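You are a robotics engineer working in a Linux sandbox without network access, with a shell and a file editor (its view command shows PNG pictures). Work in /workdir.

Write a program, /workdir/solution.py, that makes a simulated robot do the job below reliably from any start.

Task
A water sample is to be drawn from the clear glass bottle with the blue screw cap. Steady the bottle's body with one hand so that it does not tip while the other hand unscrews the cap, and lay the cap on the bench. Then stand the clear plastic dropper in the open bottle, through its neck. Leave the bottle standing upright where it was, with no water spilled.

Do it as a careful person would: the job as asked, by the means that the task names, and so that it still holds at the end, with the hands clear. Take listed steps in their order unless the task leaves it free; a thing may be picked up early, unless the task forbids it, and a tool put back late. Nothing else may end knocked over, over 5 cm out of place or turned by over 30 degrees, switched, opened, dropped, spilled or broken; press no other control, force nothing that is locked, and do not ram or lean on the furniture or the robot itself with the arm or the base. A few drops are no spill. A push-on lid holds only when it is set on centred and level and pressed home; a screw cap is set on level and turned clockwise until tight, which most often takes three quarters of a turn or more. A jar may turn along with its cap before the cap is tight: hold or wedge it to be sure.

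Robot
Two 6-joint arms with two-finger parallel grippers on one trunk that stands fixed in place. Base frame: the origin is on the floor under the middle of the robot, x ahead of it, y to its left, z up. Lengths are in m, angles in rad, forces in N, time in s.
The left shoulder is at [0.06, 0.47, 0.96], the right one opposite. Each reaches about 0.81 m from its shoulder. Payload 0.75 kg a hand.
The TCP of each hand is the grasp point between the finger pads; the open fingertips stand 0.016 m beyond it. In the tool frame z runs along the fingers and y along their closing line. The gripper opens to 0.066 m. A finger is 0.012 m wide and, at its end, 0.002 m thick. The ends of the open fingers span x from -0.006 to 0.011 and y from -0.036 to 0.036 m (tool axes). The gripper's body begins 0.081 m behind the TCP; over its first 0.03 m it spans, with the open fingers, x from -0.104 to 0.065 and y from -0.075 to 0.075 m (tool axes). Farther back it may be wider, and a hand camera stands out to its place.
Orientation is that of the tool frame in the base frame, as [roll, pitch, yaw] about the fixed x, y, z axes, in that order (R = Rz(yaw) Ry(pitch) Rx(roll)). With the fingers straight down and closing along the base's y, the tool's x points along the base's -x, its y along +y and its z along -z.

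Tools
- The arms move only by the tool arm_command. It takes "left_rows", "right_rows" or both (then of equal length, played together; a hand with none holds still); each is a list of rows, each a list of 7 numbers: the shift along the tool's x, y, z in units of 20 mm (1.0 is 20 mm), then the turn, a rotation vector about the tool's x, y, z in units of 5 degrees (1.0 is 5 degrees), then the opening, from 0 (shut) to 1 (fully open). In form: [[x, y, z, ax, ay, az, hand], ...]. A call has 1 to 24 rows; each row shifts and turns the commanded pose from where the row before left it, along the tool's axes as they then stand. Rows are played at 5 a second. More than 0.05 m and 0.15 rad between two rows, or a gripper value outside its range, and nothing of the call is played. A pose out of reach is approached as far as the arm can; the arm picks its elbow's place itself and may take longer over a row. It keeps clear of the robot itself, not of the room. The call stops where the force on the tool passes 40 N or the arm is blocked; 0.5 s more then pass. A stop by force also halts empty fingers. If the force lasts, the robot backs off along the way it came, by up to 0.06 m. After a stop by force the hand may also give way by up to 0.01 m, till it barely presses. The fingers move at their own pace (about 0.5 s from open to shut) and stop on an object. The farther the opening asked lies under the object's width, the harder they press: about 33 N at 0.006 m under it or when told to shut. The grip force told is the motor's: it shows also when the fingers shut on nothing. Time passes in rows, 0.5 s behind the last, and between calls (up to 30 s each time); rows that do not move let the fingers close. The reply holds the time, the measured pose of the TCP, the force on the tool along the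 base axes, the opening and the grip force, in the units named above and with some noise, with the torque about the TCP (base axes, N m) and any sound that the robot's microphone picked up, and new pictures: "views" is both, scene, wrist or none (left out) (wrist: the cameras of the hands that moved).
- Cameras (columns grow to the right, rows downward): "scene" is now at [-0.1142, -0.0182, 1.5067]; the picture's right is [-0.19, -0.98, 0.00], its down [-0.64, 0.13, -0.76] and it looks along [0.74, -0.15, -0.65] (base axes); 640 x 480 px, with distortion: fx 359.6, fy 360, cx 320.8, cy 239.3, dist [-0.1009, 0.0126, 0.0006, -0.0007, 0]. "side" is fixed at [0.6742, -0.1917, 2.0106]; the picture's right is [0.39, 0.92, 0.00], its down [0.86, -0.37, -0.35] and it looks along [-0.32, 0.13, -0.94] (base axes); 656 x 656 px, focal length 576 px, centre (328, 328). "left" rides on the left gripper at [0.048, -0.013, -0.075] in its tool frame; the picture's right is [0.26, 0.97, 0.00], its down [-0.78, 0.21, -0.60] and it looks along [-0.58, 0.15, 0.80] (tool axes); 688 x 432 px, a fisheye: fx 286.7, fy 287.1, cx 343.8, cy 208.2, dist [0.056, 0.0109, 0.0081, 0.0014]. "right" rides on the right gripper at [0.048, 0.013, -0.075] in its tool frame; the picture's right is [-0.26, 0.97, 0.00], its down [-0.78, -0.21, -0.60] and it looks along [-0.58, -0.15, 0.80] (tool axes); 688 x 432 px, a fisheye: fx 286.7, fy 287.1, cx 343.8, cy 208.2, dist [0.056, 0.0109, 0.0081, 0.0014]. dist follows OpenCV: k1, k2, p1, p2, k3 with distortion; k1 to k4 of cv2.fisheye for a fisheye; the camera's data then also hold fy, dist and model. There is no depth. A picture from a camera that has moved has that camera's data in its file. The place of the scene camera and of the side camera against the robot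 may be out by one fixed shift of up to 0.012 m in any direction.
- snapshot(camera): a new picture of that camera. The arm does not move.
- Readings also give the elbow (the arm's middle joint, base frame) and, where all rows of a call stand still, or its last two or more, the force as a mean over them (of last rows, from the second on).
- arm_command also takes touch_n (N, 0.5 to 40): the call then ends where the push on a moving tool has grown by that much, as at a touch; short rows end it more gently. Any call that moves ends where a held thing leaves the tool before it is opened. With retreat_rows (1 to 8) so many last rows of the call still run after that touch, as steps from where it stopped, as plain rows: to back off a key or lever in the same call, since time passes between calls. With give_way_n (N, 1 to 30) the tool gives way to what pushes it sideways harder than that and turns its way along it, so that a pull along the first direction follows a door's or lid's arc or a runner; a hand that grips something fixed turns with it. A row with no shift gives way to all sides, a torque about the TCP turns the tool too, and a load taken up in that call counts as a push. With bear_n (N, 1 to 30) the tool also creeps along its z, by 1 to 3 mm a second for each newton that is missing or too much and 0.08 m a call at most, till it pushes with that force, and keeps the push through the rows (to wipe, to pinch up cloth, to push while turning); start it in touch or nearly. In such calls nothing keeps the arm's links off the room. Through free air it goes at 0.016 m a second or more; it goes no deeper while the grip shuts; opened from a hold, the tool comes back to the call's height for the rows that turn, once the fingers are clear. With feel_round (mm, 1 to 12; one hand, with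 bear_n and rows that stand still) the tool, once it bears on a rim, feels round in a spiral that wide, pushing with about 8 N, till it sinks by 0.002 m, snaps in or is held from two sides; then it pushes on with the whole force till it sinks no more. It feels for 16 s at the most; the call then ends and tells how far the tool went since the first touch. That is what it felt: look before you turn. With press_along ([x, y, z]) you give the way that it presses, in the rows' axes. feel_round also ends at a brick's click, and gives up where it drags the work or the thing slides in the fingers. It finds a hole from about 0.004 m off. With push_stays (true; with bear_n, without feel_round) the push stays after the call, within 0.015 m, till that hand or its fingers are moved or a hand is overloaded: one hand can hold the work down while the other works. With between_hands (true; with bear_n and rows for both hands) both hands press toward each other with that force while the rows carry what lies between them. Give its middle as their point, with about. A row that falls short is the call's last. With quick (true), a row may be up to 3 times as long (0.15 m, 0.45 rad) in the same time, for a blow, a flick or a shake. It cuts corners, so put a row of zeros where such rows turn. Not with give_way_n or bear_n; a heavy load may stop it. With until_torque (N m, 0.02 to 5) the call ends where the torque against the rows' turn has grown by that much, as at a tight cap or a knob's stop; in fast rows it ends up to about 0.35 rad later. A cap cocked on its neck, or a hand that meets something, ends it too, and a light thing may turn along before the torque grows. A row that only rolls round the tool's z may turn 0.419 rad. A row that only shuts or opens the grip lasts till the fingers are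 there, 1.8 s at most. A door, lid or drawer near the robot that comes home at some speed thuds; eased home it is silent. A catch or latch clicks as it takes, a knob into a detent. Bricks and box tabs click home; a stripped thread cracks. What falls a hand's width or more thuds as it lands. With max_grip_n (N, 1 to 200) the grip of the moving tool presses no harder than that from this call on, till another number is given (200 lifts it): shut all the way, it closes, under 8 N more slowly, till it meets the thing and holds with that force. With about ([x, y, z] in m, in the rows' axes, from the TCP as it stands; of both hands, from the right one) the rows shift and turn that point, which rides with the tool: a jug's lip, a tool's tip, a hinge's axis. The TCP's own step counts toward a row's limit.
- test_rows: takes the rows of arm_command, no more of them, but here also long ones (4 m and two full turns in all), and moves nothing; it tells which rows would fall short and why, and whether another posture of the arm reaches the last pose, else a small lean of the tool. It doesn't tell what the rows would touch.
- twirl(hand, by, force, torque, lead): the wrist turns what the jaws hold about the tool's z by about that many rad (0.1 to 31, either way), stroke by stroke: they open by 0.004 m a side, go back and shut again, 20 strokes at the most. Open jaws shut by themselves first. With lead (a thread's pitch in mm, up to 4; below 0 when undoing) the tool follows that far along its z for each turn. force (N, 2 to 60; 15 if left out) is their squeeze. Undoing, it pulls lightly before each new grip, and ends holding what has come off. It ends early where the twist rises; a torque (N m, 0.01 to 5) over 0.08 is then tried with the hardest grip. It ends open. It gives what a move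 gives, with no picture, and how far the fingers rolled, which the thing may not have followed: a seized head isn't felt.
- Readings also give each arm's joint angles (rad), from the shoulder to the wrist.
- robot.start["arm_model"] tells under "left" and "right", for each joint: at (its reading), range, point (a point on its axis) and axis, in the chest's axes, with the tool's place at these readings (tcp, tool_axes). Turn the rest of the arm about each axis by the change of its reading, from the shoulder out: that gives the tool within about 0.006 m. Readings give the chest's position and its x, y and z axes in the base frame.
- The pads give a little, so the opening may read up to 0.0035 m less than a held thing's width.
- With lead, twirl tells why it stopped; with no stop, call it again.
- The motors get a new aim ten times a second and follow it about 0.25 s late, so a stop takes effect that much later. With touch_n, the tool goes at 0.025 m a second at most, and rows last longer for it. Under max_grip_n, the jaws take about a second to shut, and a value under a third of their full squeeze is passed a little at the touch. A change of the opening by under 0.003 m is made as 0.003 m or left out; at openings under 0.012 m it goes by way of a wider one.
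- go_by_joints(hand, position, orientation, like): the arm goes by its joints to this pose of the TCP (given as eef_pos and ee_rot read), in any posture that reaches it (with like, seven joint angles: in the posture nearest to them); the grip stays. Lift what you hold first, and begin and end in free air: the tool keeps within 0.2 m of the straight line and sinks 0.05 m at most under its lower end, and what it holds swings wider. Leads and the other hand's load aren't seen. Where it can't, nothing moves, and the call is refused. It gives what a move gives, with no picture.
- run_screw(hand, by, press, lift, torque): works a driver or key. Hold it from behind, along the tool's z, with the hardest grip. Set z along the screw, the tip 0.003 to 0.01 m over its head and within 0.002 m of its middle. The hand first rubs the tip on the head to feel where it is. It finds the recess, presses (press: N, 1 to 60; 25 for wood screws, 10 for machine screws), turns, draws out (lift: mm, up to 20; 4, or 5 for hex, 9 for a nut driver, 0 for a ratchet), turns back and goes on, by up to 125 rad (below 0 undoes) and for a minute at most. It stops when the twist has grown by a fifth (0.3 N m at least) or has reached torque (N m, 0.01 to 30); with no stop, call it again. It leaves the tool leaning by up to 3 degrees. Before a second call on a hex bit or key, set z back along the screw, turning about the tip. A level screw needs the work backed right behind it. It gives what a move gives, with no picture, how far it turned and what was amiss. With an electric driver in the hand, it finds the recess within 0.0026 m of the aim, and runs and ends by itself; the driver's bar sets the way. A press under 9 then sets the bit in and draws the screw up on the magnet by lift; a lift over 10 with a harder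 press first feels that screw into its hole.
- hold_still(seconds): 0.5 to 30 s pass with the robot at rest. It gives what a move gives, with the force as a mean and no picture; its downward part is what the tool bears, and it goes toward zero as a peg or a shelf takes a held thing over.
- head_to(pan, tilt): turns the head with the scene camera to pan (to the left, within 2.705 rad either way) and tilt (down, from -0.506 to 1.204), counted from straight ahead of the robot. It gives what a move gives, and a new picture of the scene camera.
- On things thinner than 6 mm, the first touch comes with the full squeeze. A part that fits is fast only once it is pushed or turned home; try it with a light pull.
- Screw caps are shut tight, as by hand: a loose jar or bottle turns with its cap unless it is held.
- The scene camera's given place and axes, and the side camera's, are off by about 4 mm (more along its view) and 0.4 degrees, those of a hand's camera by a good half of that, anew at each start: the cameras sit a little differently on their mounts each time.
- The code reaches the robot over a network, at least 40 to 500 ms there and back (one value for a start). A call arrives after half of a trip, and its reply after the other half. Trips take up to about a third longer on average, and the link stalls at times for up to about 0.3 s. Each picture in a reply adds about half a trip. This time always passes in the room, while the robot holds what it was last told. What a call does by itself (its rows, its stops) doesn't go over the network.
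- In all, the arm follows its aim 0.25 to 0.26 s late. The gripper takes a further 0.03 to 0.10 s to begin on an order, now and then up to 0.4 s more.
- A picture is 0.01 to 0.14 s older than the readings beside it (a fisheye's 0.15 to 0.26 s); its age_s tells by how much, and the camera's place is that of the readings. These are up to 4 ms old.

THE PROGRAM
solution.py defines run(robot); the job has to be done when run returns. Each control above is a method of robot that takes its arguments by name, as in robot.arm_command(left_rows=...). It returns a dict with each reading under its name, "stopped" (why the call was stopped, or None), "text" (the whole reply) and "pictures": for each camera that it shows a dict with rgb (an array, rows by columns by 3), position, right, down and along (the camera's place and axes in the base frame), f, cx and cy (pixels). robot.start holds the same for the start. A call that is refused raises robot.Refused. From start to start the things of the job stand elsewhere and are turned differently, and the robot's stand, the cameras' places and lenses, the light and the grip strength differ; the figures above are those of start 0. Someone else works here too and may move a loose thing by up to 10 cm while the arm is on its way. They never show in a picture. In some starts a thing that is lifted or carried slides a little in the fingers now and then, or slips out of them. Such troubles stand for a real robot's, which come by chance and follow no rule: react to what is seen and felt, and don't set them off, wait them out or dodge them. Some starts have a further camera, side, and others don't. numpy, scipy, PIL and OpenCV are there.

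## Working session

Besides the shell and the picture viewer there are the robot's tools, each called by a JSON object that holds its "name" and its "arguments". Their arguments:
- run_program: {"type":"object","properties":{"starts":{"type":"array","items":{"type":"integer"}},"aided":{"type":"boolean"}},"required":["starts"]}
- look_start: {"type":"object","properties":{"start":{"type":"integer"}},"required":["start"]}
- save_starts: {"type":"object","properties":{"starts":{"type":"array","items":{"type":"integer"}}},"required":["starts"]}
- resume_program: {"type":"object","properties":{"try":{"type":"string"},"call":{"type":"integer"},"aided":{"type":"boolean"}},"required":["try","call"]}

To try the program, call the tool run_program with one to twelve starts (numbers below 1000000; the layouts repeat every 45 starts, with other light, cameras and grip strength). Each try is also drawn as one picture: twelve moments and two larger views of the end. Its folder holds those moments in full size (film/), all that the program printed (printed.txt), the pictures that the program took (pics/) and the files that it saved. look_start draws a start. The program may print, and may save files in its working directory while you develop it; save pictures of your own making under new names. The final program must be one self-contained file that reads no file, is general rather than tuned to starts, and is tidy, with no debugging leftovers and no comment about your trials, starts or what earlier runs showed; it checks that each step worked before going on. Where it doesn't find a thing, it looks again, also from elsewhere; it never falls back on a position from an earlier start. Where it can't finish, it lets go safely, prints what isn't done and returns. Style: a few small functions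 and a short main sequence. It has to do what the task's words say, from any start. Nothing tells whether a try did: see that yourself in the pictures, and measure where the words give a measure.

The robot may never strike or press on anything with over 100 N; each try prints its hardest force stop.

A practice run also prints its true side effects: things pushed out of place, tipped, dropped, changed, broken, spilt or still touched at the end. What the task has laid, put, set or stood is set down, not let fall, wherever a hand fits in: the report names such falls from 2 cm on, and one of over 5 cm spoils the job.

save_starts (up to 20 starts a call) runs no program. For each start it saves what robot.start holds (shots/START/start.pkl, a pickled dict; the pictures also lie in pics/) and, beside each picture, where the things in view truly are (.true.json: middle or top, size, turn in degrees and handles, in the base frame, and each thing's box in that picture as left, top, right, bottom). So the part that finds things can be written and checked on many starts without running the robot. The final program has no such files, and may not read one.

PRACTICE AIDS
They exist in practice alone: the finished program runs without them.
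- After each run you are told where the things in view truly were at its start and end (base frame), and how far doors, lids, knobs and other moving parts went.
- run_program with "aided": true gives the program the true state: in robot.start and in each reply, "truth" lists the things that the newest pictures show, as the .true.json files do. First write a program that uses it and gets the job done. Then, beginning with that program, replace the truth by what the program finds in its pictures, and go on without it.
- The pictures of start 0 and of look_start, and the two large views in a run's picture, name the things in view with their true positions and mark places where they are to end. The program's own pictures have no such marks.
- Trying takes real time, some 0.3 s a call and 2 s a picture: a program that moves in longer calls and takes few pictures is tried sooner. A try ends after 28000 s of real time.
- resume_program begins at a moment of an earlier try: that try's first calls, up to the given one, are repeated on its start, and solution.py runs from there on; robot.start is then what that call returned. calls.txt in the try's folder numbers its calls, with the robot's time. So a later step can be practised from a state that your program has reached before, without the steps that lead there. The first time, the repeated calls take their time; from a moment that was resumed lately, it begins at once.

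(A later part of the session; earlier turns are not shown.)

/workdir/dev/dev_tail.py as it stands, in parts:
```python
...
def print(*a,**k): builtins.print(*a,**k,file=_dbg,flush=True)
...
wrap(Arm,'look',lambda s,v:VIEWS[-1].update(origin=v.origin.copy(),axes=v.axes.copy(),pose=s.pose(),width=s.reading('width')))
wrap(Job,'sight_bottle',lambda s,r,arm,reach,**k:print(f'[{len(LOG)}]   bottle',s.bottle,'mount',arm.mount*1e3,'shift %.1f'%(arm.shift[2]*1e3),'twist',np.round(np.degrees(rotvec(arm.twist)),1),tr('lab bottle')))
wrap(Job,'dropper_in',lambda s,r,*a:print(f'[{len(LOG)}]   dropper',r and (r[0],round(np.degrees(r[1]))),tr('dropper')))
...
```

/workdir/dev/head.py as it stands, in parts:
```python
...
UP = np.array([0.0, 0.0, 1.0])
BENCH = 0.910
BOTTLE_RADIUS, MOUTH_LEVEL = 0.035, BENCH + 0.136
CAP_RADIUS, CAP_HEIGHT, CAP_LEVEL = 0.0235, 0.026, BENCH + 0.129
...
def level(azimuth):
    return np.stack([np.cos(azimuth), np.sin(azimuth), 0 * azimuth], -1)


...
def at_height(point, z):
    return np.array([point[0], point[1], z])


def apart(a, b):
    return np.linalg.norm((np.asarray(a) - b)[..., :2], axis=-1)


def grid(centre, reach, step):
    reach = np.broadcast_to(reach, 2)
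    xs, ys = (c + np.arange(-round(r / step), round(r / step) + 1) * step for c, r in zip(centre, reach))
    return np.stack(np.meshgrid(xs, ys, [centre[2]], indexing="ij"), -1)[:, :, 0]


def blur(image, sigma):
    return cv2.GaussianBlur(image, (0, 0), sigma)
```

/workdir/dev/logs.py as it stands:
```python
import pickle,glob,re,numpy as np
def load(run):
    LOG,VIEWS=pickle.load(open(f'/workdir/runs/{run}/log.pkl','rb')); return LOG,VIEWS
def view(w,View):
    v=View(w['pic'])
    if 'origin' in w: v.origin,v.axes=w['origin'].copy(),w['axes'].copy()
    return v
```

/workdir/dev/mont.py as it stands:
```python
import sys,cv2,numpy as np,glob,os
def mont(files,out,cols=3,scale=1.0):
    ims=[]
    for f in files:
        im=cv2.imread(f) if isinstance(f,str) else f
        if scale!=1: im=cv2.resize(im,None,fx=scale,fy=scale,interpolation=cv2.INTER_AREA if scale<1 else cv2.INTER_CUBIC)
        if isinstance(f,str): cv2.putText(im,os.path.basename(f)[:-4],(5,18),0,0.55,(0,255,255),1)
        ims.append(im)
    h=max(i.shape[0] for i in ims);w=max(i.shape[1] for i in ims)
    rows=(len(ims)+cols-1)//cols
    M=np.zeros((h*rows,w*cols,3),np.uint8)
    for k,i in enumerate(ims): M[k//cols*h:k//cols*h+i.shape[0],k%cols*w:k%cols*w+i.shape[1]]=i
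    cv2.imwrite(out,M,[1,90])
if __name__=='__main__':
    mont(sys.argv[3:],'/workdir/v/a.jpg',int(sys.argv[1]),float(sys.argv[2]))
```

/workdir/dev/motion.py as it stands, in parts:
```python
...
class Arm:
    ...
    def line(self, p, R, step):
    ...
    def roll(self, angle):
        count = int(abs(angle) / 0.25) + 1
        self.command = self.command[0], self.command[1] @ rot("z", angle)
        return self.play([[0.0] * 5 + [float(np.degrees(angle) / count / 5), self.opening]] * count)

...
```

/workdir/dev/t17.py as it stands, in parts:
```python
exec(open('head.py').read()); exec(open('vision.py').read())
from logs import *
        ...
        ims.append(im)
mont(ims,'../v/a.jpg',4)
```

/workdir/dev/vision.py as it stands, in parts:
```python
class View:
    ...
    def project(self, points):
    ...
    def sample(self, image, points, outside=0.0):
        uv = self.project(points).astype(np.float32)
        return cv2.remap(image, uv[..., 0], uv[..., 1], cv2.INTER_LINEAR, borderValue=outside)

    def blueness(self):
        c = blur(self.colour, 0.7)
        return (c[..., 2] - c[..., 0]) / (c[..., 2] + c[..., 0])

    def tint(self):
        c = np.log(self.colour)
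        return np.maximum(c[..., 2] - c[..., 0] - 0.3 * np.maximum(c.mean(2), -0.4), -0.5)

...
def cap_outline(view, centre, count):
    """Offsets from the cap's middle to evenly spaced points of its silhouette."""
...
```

```bash
cd /workdir/dev; cat > loc.py <<'E'
WATER_RADIUS, WATER_LEVEL, RIM_RADIUS = 0.0325, BENCH + 0.032, 0.0165

def circle(radius, z, count=40):
    return level(np.linspace(0, 2 * np.pi, count, endpoint=False)) * radius + (z - CAP_LEVEL) * UP


def outward_normals(view, points, along):
    normals = (view.project(points + 0.01 * along) - view.project(points))[:, ::-1] * [1, -1]
    return normals / np.linalg.norm(normals, axis=1, keepdims=True)


def dark_lines(view):
    log = np.log(blur(view.grey, 0.6) + 10)
    return cv2.morphologyEx(log, cv2.MORPH_BLACKHAT, np.ones((9, 9)))


def bottle_marks(view, centre, capped):
    """Weighted outlines, each with an image that falls off across it."""
    rise = (view.origin - centre)[2] / apart(view.origin, centre)
    marks = [(0.5 * (0.2 < rise + 0.097 / apart(view.origin, centre) < 2), "tint", circle(WATER_RADIUS, WATER_LEVEL)[::-1])]
    if capped:
        marks.append((1, "blue", cap_outline(view, centre, 48)))
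    elif rise > 0.2:
        marks += [(0.5, "dark", circle(RIM_RADIUS + 0.002, MOUTH_LEVEL)[::-1]), (0.5, "dark", circle(RIM_RADIUS - 0.002, MOUTH_LEVEL))]
    return [m for m in marks if m[0]]


def locate_bottle(view, guess, reach, capped, dbg=None):
    images = {"tint": view.tint(), "blue": view.blueness(), "dark": dark_lines(view) * 0.3}
    scale = view.focal[0] / np.linalg.norm(guess - view.origin)
    free = 1.0 - cv2.dilate(view.black, np.ones((7, 7)))
    centre = guess
    for reach, step, rise in ((reach, 0.004, 2), (0.006, 0.0015, 3), (0.0015, 0.0005, 3)):
        sigma = max(0.8, 0.5 * step * scale)
        points = (grid(centre, reach, step).reshape(-1, 1, 3) + np.arange(-rise, rise + 1)[:, None] * step * UP).reshape(-1, 3)
        marks = bottle_marks(view, centre, capped)
        score, parts = 0, []
        for weight, name, outline in marks:
            slope = np.stack(np.gradient(blur(images[name], sigma))[::-1], -1)
            slope *= (free / (np.linalg.norm(slope, axis=2) + 0.01 / sigma))[..., None]
            normals = outward_normals(view, centre + outline, np.roll(outline, -1, 0) - np.roll(outline, 1, 0))
            s = np.concatenate([-(view.sample(slope.astype(np.float32), chunk[:, None] + outline) * normals).sum(2).mean(1) for chunk in np.array_split(points, len(points) // 20000 + 1)])
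            parts.append(s); score = score + weight * s / sum(m[0] for m in marks)
        best = (score - 0.05 * ((points[:, 2] - CAP_LEVEL) / 0.012) ** 2).argmax()
        centre = points[best]
    if dbg is not None: dbg.update(parts=[round(float(s[best]),2) for s in parts], marks=marks)
    return centre, score[best]
E
cat > t18.py <<'E'
exec(open('head.py').read()); exec(open('vision.py').read()); exec(open('loc.py').read())
from logs import *
from mont import mont
import sys,time
np.set_printoptions(precision=1,suppress=True,linewidth=200)
ims=[]; want=sys.argv[1]
for run in sys.argv[2:]:
    LOG,VIEWS=load(run)
    for w in VIEWS:
        if 'lab bottle' not in w['truth']: continue
        B=w['truth']['lab bottle']; cap=w['known'].get('cap'); g=at_height(B['centre'],CAP_LEVEL)
        capped= cap is None or (apart(cap['centre'],g)<0.02 and cap['centre'][2]>1) 
        if 'cap' not in w['truth'] and w['n']>60: capped=False
        if (want=='cap')!=capped or (capped and w['cam']=='scene'): continue
        v=view(w,View); d={}; t=time.time()
        c,s=locate_bottle(v,g+[0.01,-0.01,0],0.12,capped,d); t=time.time()-t
        print(run,w['n'],w['cam'],(c-g)*1e3,'%.2f'%s,d['parts'],'t %.1f'%t)
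        uv=v.project(g-0.05*UP); k=min(3,1.5*np.linalg.norm(g-v.origin)/v.focal[0]*1e3); m=uv
        im=cv2.warpAffine(v.rgb[:,:,::-1].astype(np.uint8),np.array([[k,0,110-k*m[0]],[0,k,130-k*m[1]]]),(220,260),flags=cv2.INTER_CUBIC)
        for _,_,o in d['marks']:
            for u in v.project(c+o[::2]): cv2.circle(im,tuple(np.round((u-m)*k+[110,130]).astype(int)),1,(0,0,255),-1)
        cv2.putText(im,f"{run[1:3]}s{run[9:]} {w['n']} {s:.2f}",(3,15),0,0.55,(0,255,255),2); ims.append(im)
mont(ims,'../v/a.jpg',8)
E
python3 t18.py open 008_start0 008_start1 009_start1
```

```text
008_start0 77 right [10.5  5.   0. ] 0.46 [0.56, 0.44, 0.39] t 0.5
008_start0 80 right [2.  1.5 2. ] 0.73 [0.73] t 0.2
008_start0 84 right [-117.5 -137.5    0. ] 0.00 [-0.0] t 0.0
008_start0 99 scene [ 8.   8.5 -0.5] 0.50 [0.57, 0.28, 0.65] t 0.4
008_start0 101 left [19.5  3.  -5. ] 0.45 [0.66, 0.4, 0.28] t 0.4
008_start1 63 scene [7.5 2.5 3. ] 0.56 [0.61, 0.35, 0.73] t 0.5
008_start1 65 right [ 6.   8.  -0.5] 0.48 [0.62, 0.52, 0.29] t 0.4
008_start1 68 right [ 81.5 105.5  10. ] 0.59 [0.59] t 0.1
008_start1 71 right [ 59.  105.5   5. ] 0.10 [0.1] t 0.1
008_start1 75 right [ 82.  107.    1.5] 0.57 [0.57] t 0.1
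009_start1 60 scene [13.   3.  -1.5] 0.56 [0.61, 0.44, 0.61] t 0.4
009_start1 62 right [ 5.   3.  -3.5] 0.42 [0.4, 0.42, 0.45] t 0.4
009_start1 67 right [ 87.5 110.5   3. ] 0.45 [0.45] t 0.2
009_start1 70 right [ 81.  105.5   1. ] 0.26 [0.26] t 0.1
009_start1 74 right [ 84.  114.    0.5] 0.45 [0.45] t 0.1
009_start1 80 right [-70.5  26.5  -5. ] 0.18 [0.1, 0.25] t 0.2
009_start1 81 scene [12.  3. -1.] 0.56 [0.61, 0.45, 0.62] t 0.4
009_start1 84 right [ 6.5 -3.5  6. ] 0.81 [0.83, 0.78] t 0.3
009_start1 87 right [ 5.5 -3.   5.5] 0.81 [0.84, 0.78] t 0.3
009_start1 89 right [ 5.  -1.5  2.5] 0.50 [0.57, 0.43] t 0.3
009_start1 91 right [ 5.  -0.5 -2.5] 0.57 [0.58, 0.56] t 0.3
009_start1 93 right [ 4.  0. -2.] 0.59 [0.6, 0.57] t 0.3
009_start1 95 right [ 6.5 -3.   1. ] 0.48 [0.53, 0.43] t 0.3
009_start1 98 right [18.5 60.   3. ] 0.13 [0.02, 0.02, 0.36] t 0.3
009_start1 102 right [ 5.  -1.5  1.5] 0.51 [0.32, 0.73, 0.49] t 0.4
009_start1 104 right [ 6.5 -4.   3.5] 0.79 [0.81, 0.77] t 0.3
009_start1 107 scene [10.5  3.   0. ] 0.50 [0.51, 0.4, 0.6] t 0.4
```

View /workdir/v/a.jpg

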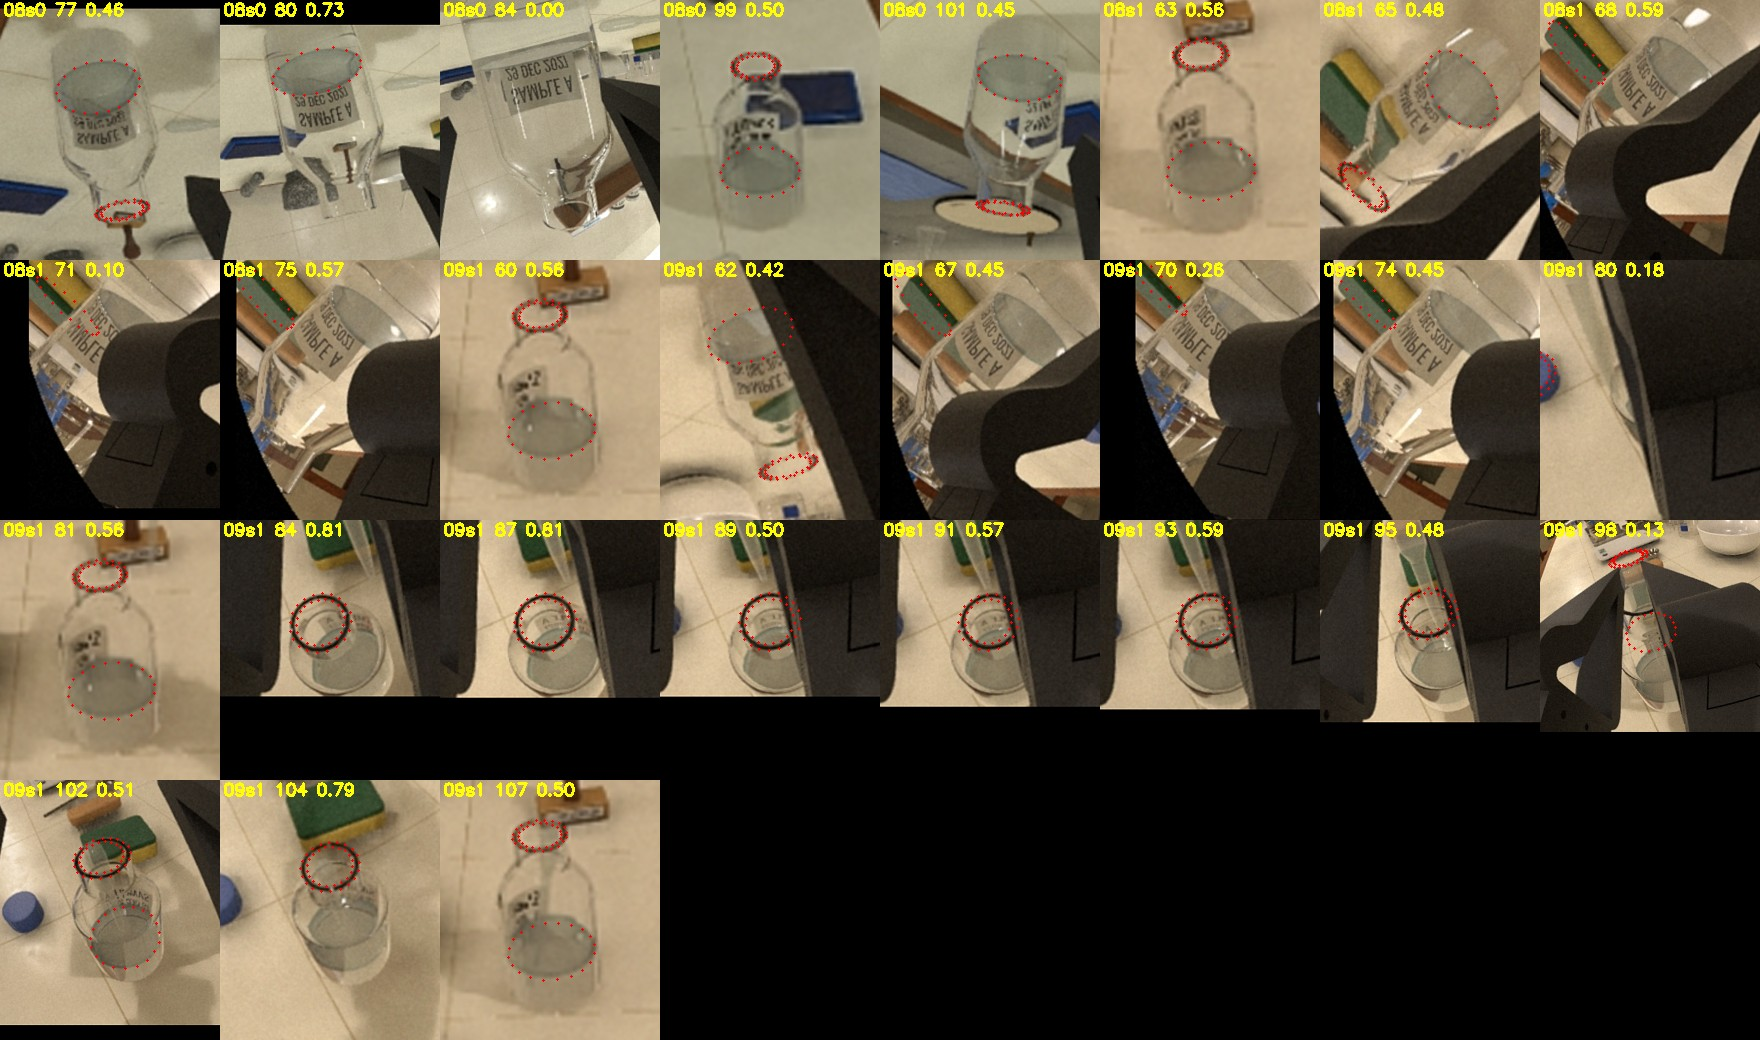

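```bash
cd /workdir/dev; python3 t18.py cap 008_start0 008_start2 009_start{1,2,3,5,6,8} 010_start{6,8} | cut -c1-90
```

```text
008_start0 5 right [6.5 7.5 0.5] 0.80 [0.67, 0.86] t 0.4
008_start0 8 right [5.  6.5 2. ] 0.76 [0.57, 0.86] t 0.3
008_start0 12 right [-5.   3.  -2.5] 0.68 [0.68] t 0.2
008_start0 26 left [19. -1.  4.] 0.67 [0.54, 0.74] t 0.4
008_start0 29 left [19.5 -6.5 -5. ] 0.65 [0.36, 0.8] t 0.3
008_start0 32 left [14.5  6.  -2.5] 0.66 [0.66] t 0.2
008_start0 38 right [ 3.5  2.  -2. ] 0.81 [0.81] t 0.3
008_start0 41 right [-6.5  1.5  2.5] 0.78 [0.78] t 0.2
008_start0 45 right [-2.5  7.   0.5] 0.80 [0.8] t 0.2
008_start2 5 right [-1.5 13.5 -2. ] 0.79 [0.65, 0.87] t 0.3
008_start2 7 right [-1.  12.   4.5] 0.79 [0.66, 0.85] t 0.3
008_start2 10 right [-6.5 10.  -2. ] 0.64 [0.64] t 0.2
009_start1 5 right [10.   5.5 -3. ] 0.78 [0.65, 0.85] t 0.3
009_start1 8 right [10.   3.5  3.5] 0.79 [0.67, 0.85] t 0.4
009_start1 11 right [ 5.  -1.   3.5] 0.62 [0.62] t 0.2
009_start1 18 left [ 6.5 -2.  -4.5] 0.80 [0.8] t 0.2
009_start1 22 left [6.5 3.  2.5] 0.78 [0.78] t 0.2
009_start1 26 left [ 6.   2.5 -3.5] 0.74 [0.74] t 0.2
009_start2 5 right [ 2.5 13.  -2. ] 0.79 [0.63, 0.87] t 0.5
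009_start2 8 right [ 1.5 12.5  3.5] 0.80 [0.68, 0.86] t 0.4
009_start2 11 right [-6.   7.5 -2. ] 0.61 [0.61] t 0.2
009_start2 23 left [ -3.5 -11.5   0. ] 0.72 [0.65, 0.76] t 0.4
009_start2 26 left [-14.    1.5 -10. ] 0.37 [0.64, 0.23] t 0.4
009_start3 5 left [  5.5 -12.    0. ] 0.74 [0.61, 0.81] t 0.4
009_start3 8 left [ 5.5 -8.5  4.5] 0.76 [0.58, 0.84] t 0.5
009_start3 12 left [ 4.  -0.5  0.5] 0.66 [0.66] t 0.2
009_start3 18 right [ 1.5  9.  -6.5] 0.79 [0.79] t 0.2
009_start3 21 right [0.  8.5 2. ] 0.77 [0.77] t 0.2
009_start3 25 right [ 0.5 11.5  0.5] 0.76 [0.76] t 0.2
009_start5 5 right [15.5  0.  -1. ] 0.71 [0.44, 0.85] t 0.4
009_start5 8 right [16.  0.  5.] 0.68 [0.32, 0.86] t 0.4
009_start5 10 right [ 4.5 -5.  -4.5] 0.65 [0.65] t 0.2
009_start5 22 left [21.   1.   2.5] 0.70 [0.64, 0.73] t 0.3
009_start5 25 left [20.5  2.5 -0.5] 0.76 [0.63, 0.83] t 0.3
009_start5 29 left [18.  10.   2.5] 0.64 [0.64] t 0.2
009_start6 5 right [-0.5  7.5 -2.5] 0.80 [0.68, 0.86] t 0.3
009_start6 8 right [-0.5  5.5  4.5] 0.79 [0.67, 0.85] t 0.4
009_start6 11 right [-5.5  2.5  1.5] 0.62 [0.62] t 0.2
009_start8 5 left [ 3.5 -7.  -3.5] 0.73 [0.59, 0.8] t 0.3
009_start8 7 left [ 3.5 -4.   4. ] 0.79 [0.66, 0.86] t 0.3
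009_start8 10 left [-0.5 -3.   5. ] 0.63 [0.63] t 0.1
009_start8 17 right [-2.5 11.  -6. ] 0.75 [0.75] t 0.1
009_start8 20 right [-10.   9.   3.] 0.75 [0.75] t 0.1
009_start8 24 right [-11.   10.    1.5] 0.71 [0.71] t 0.2
010_start6 4 right [ 0.   5.5 -2. ] 0.80 [0.69, 0.85] t 0.2
010_start6 7 right [0.5 7.5 6. ] 0.79 [0.65, 0.85] t 0.3
010_start6 10 right [-7.5  3.  -3.5] 0.44 [-0.0, 0.67] t 0.3
010_start6 40 left [ -5.5 -18.5  -8. ] 0.54 [0.11, 0.76] t 0.2
010_start6 44 left [ -8.5 -16.5  -2. ] 0.76 [0.76] t 0.2
010_start6 47 left [-10.5 -17.   -2. ] 0.74 [0.74] t 0.1
010_start8 4 left [ 3.5 -4.5 -5. ] 0.74 [0.59, 0.81] t 0.3
010_start8 7 left [ 2.5 -7.   7. ] 0.78 [0.63, 0.86] t 0.3
010_start8 10 left [-1.5 -2.   2.5] 0.44 [-0.0, 0.66] t 0.3
010_start8 40 right [-3.5 11.  -5.5] 0.72 [0.72] t 0.2
010_start8 43 right [-8.   8.   0.5] 0.69 [0.69] t 0.2
010_start8 47 right [-10.   6.   0.] 0.67 [0.67] t 0.2
```

View /workdir/v/a.jpg

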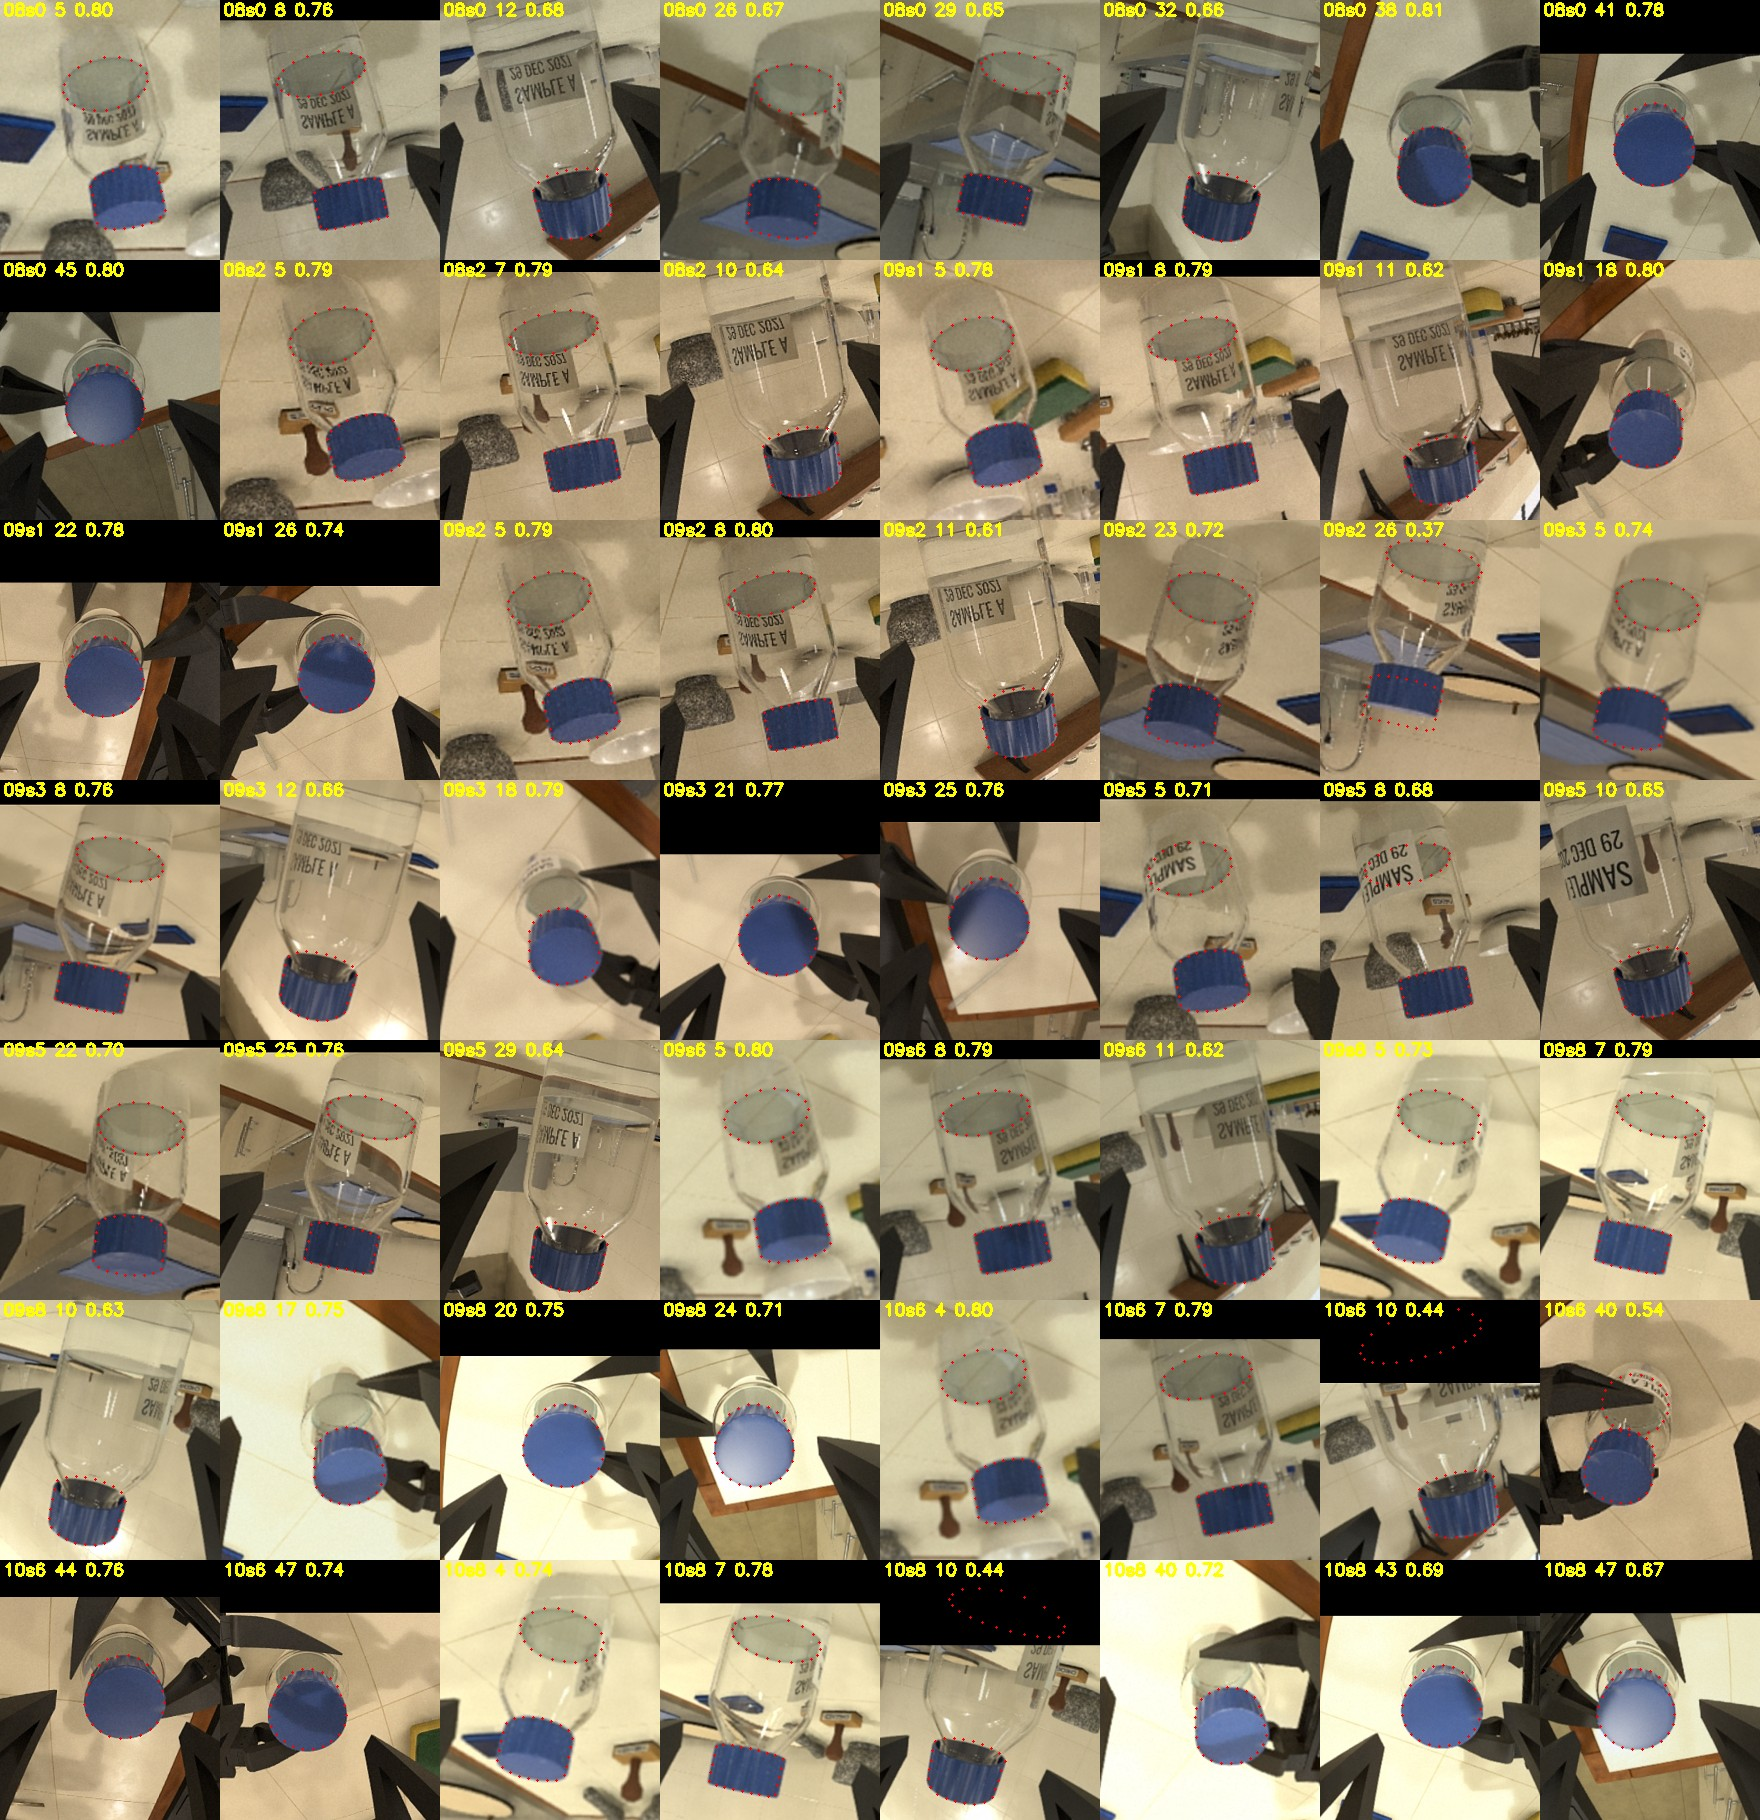

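```bash
cd /workdir/dev; cat > t19.py <<'E'
exec(open('head.py').read()); exec(open('vision.py').read())
from logs import *
from mont import mont
import sys
ims=[]
for run,ns in (('009_start1',(74,80,84,87,89)),):
    LOG,VIEWS=load(run)
    for w in VIEWS:
        if w['n'] not in ns: continue
        v=view(w,View); p,R=w['pose']; print(w['n'],w['truth'].get('dropper'),p,R[:,2])
        m=v.project(p+R@[-0.05,0,0.01]); k=2.6
        M=np.array([[k,0,150-k*m[0]],[0,k,330-k*m[1]]])
        t=v.tint(); t=np.clip((blur(t,0.8)+0.1)*600,0,255).astype(np.uint8)
        for src in (np.clip((v.rgb[:,:,::-1]-60)*1.6,0,255).astype(np.uint8),cv2.cvtColor(t,cv2.COLOR_GRAY2BGR)):
            im=cv2.warpAffine(src,M,(300,620),flags=cv2.INTER_CUBIC)
            for s in (-0.1415,-0.0295,0.0135):
                u=(v.project(p+R@[s,0,0.0095])-m)*k+[150,330]; cv2.line(im,(int(u[0])-45,int(u[1])),(int(u[0])-25,int(u[1])),(0,0,255))
            ims.append(im)
mont(ims[0::2]+ims[1::2],'../v/a.jpg',5)
E
python3 t19.py
```

```text
74 {'name': 'dropper', 'centre': [0.418, -0.123, 0.951], 'size': [0.155, 0.013, 0.014], 'yaw': 159.0, 'tilt': 4, 'foot_top_z': [0.939, 0.964]} [ 0.48186464 -0.1489254   0.96692896] [ 0.05237834  0.12771534 -0.99042683]
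80 {'name': 'dropper', 'centre': [0.475, -0.001, 1.152], 'size': [0.155, 0.013, 0.014], 'yaw': 123.0, 'tilt': 91, 'foot_top_z': [1.074, 1.23]} [ 0.48035137 -0.01643175  1.21665184] [ 0.32865836  0.94413072 -0.02451257]
84 {'name': 'dropper', 'centre': [0.542, 0.038, 1.138], 'size': [0.155, 0.013, 0.014], 'yaw': 79.0, 'tilt': 93, 'foot_top_z': [1.06, 1.216]} [0.54340808 0.02362772 1.20218557] [ 0.36440834  0.93112282 -0.01472617]
87 {'name': 'dropper', 'centre': [0.525, 0.045, 1.14], 'size': [0.155, 0.013, 0.014], 'yaw': 75.0, 'tilt': 94, 'foot_top_z': [1.062, 1.218]} [0.52591109 0.02936239 1.20376335] [ 0.3637147   0.93147313 -0.00833231]
89 {'name': 'dropper', 'centre': [0.508, 0.052, 1.142], 'size': [0.155, 0.013, 0.014], 'yaw': 72.0, 'tilt': 94, 'foot_top_z': [1.064, 1.22]} [0.50869002 0.03672973 1.20591155] [ 0.36147726  0.93238038 -0.00100868]
```

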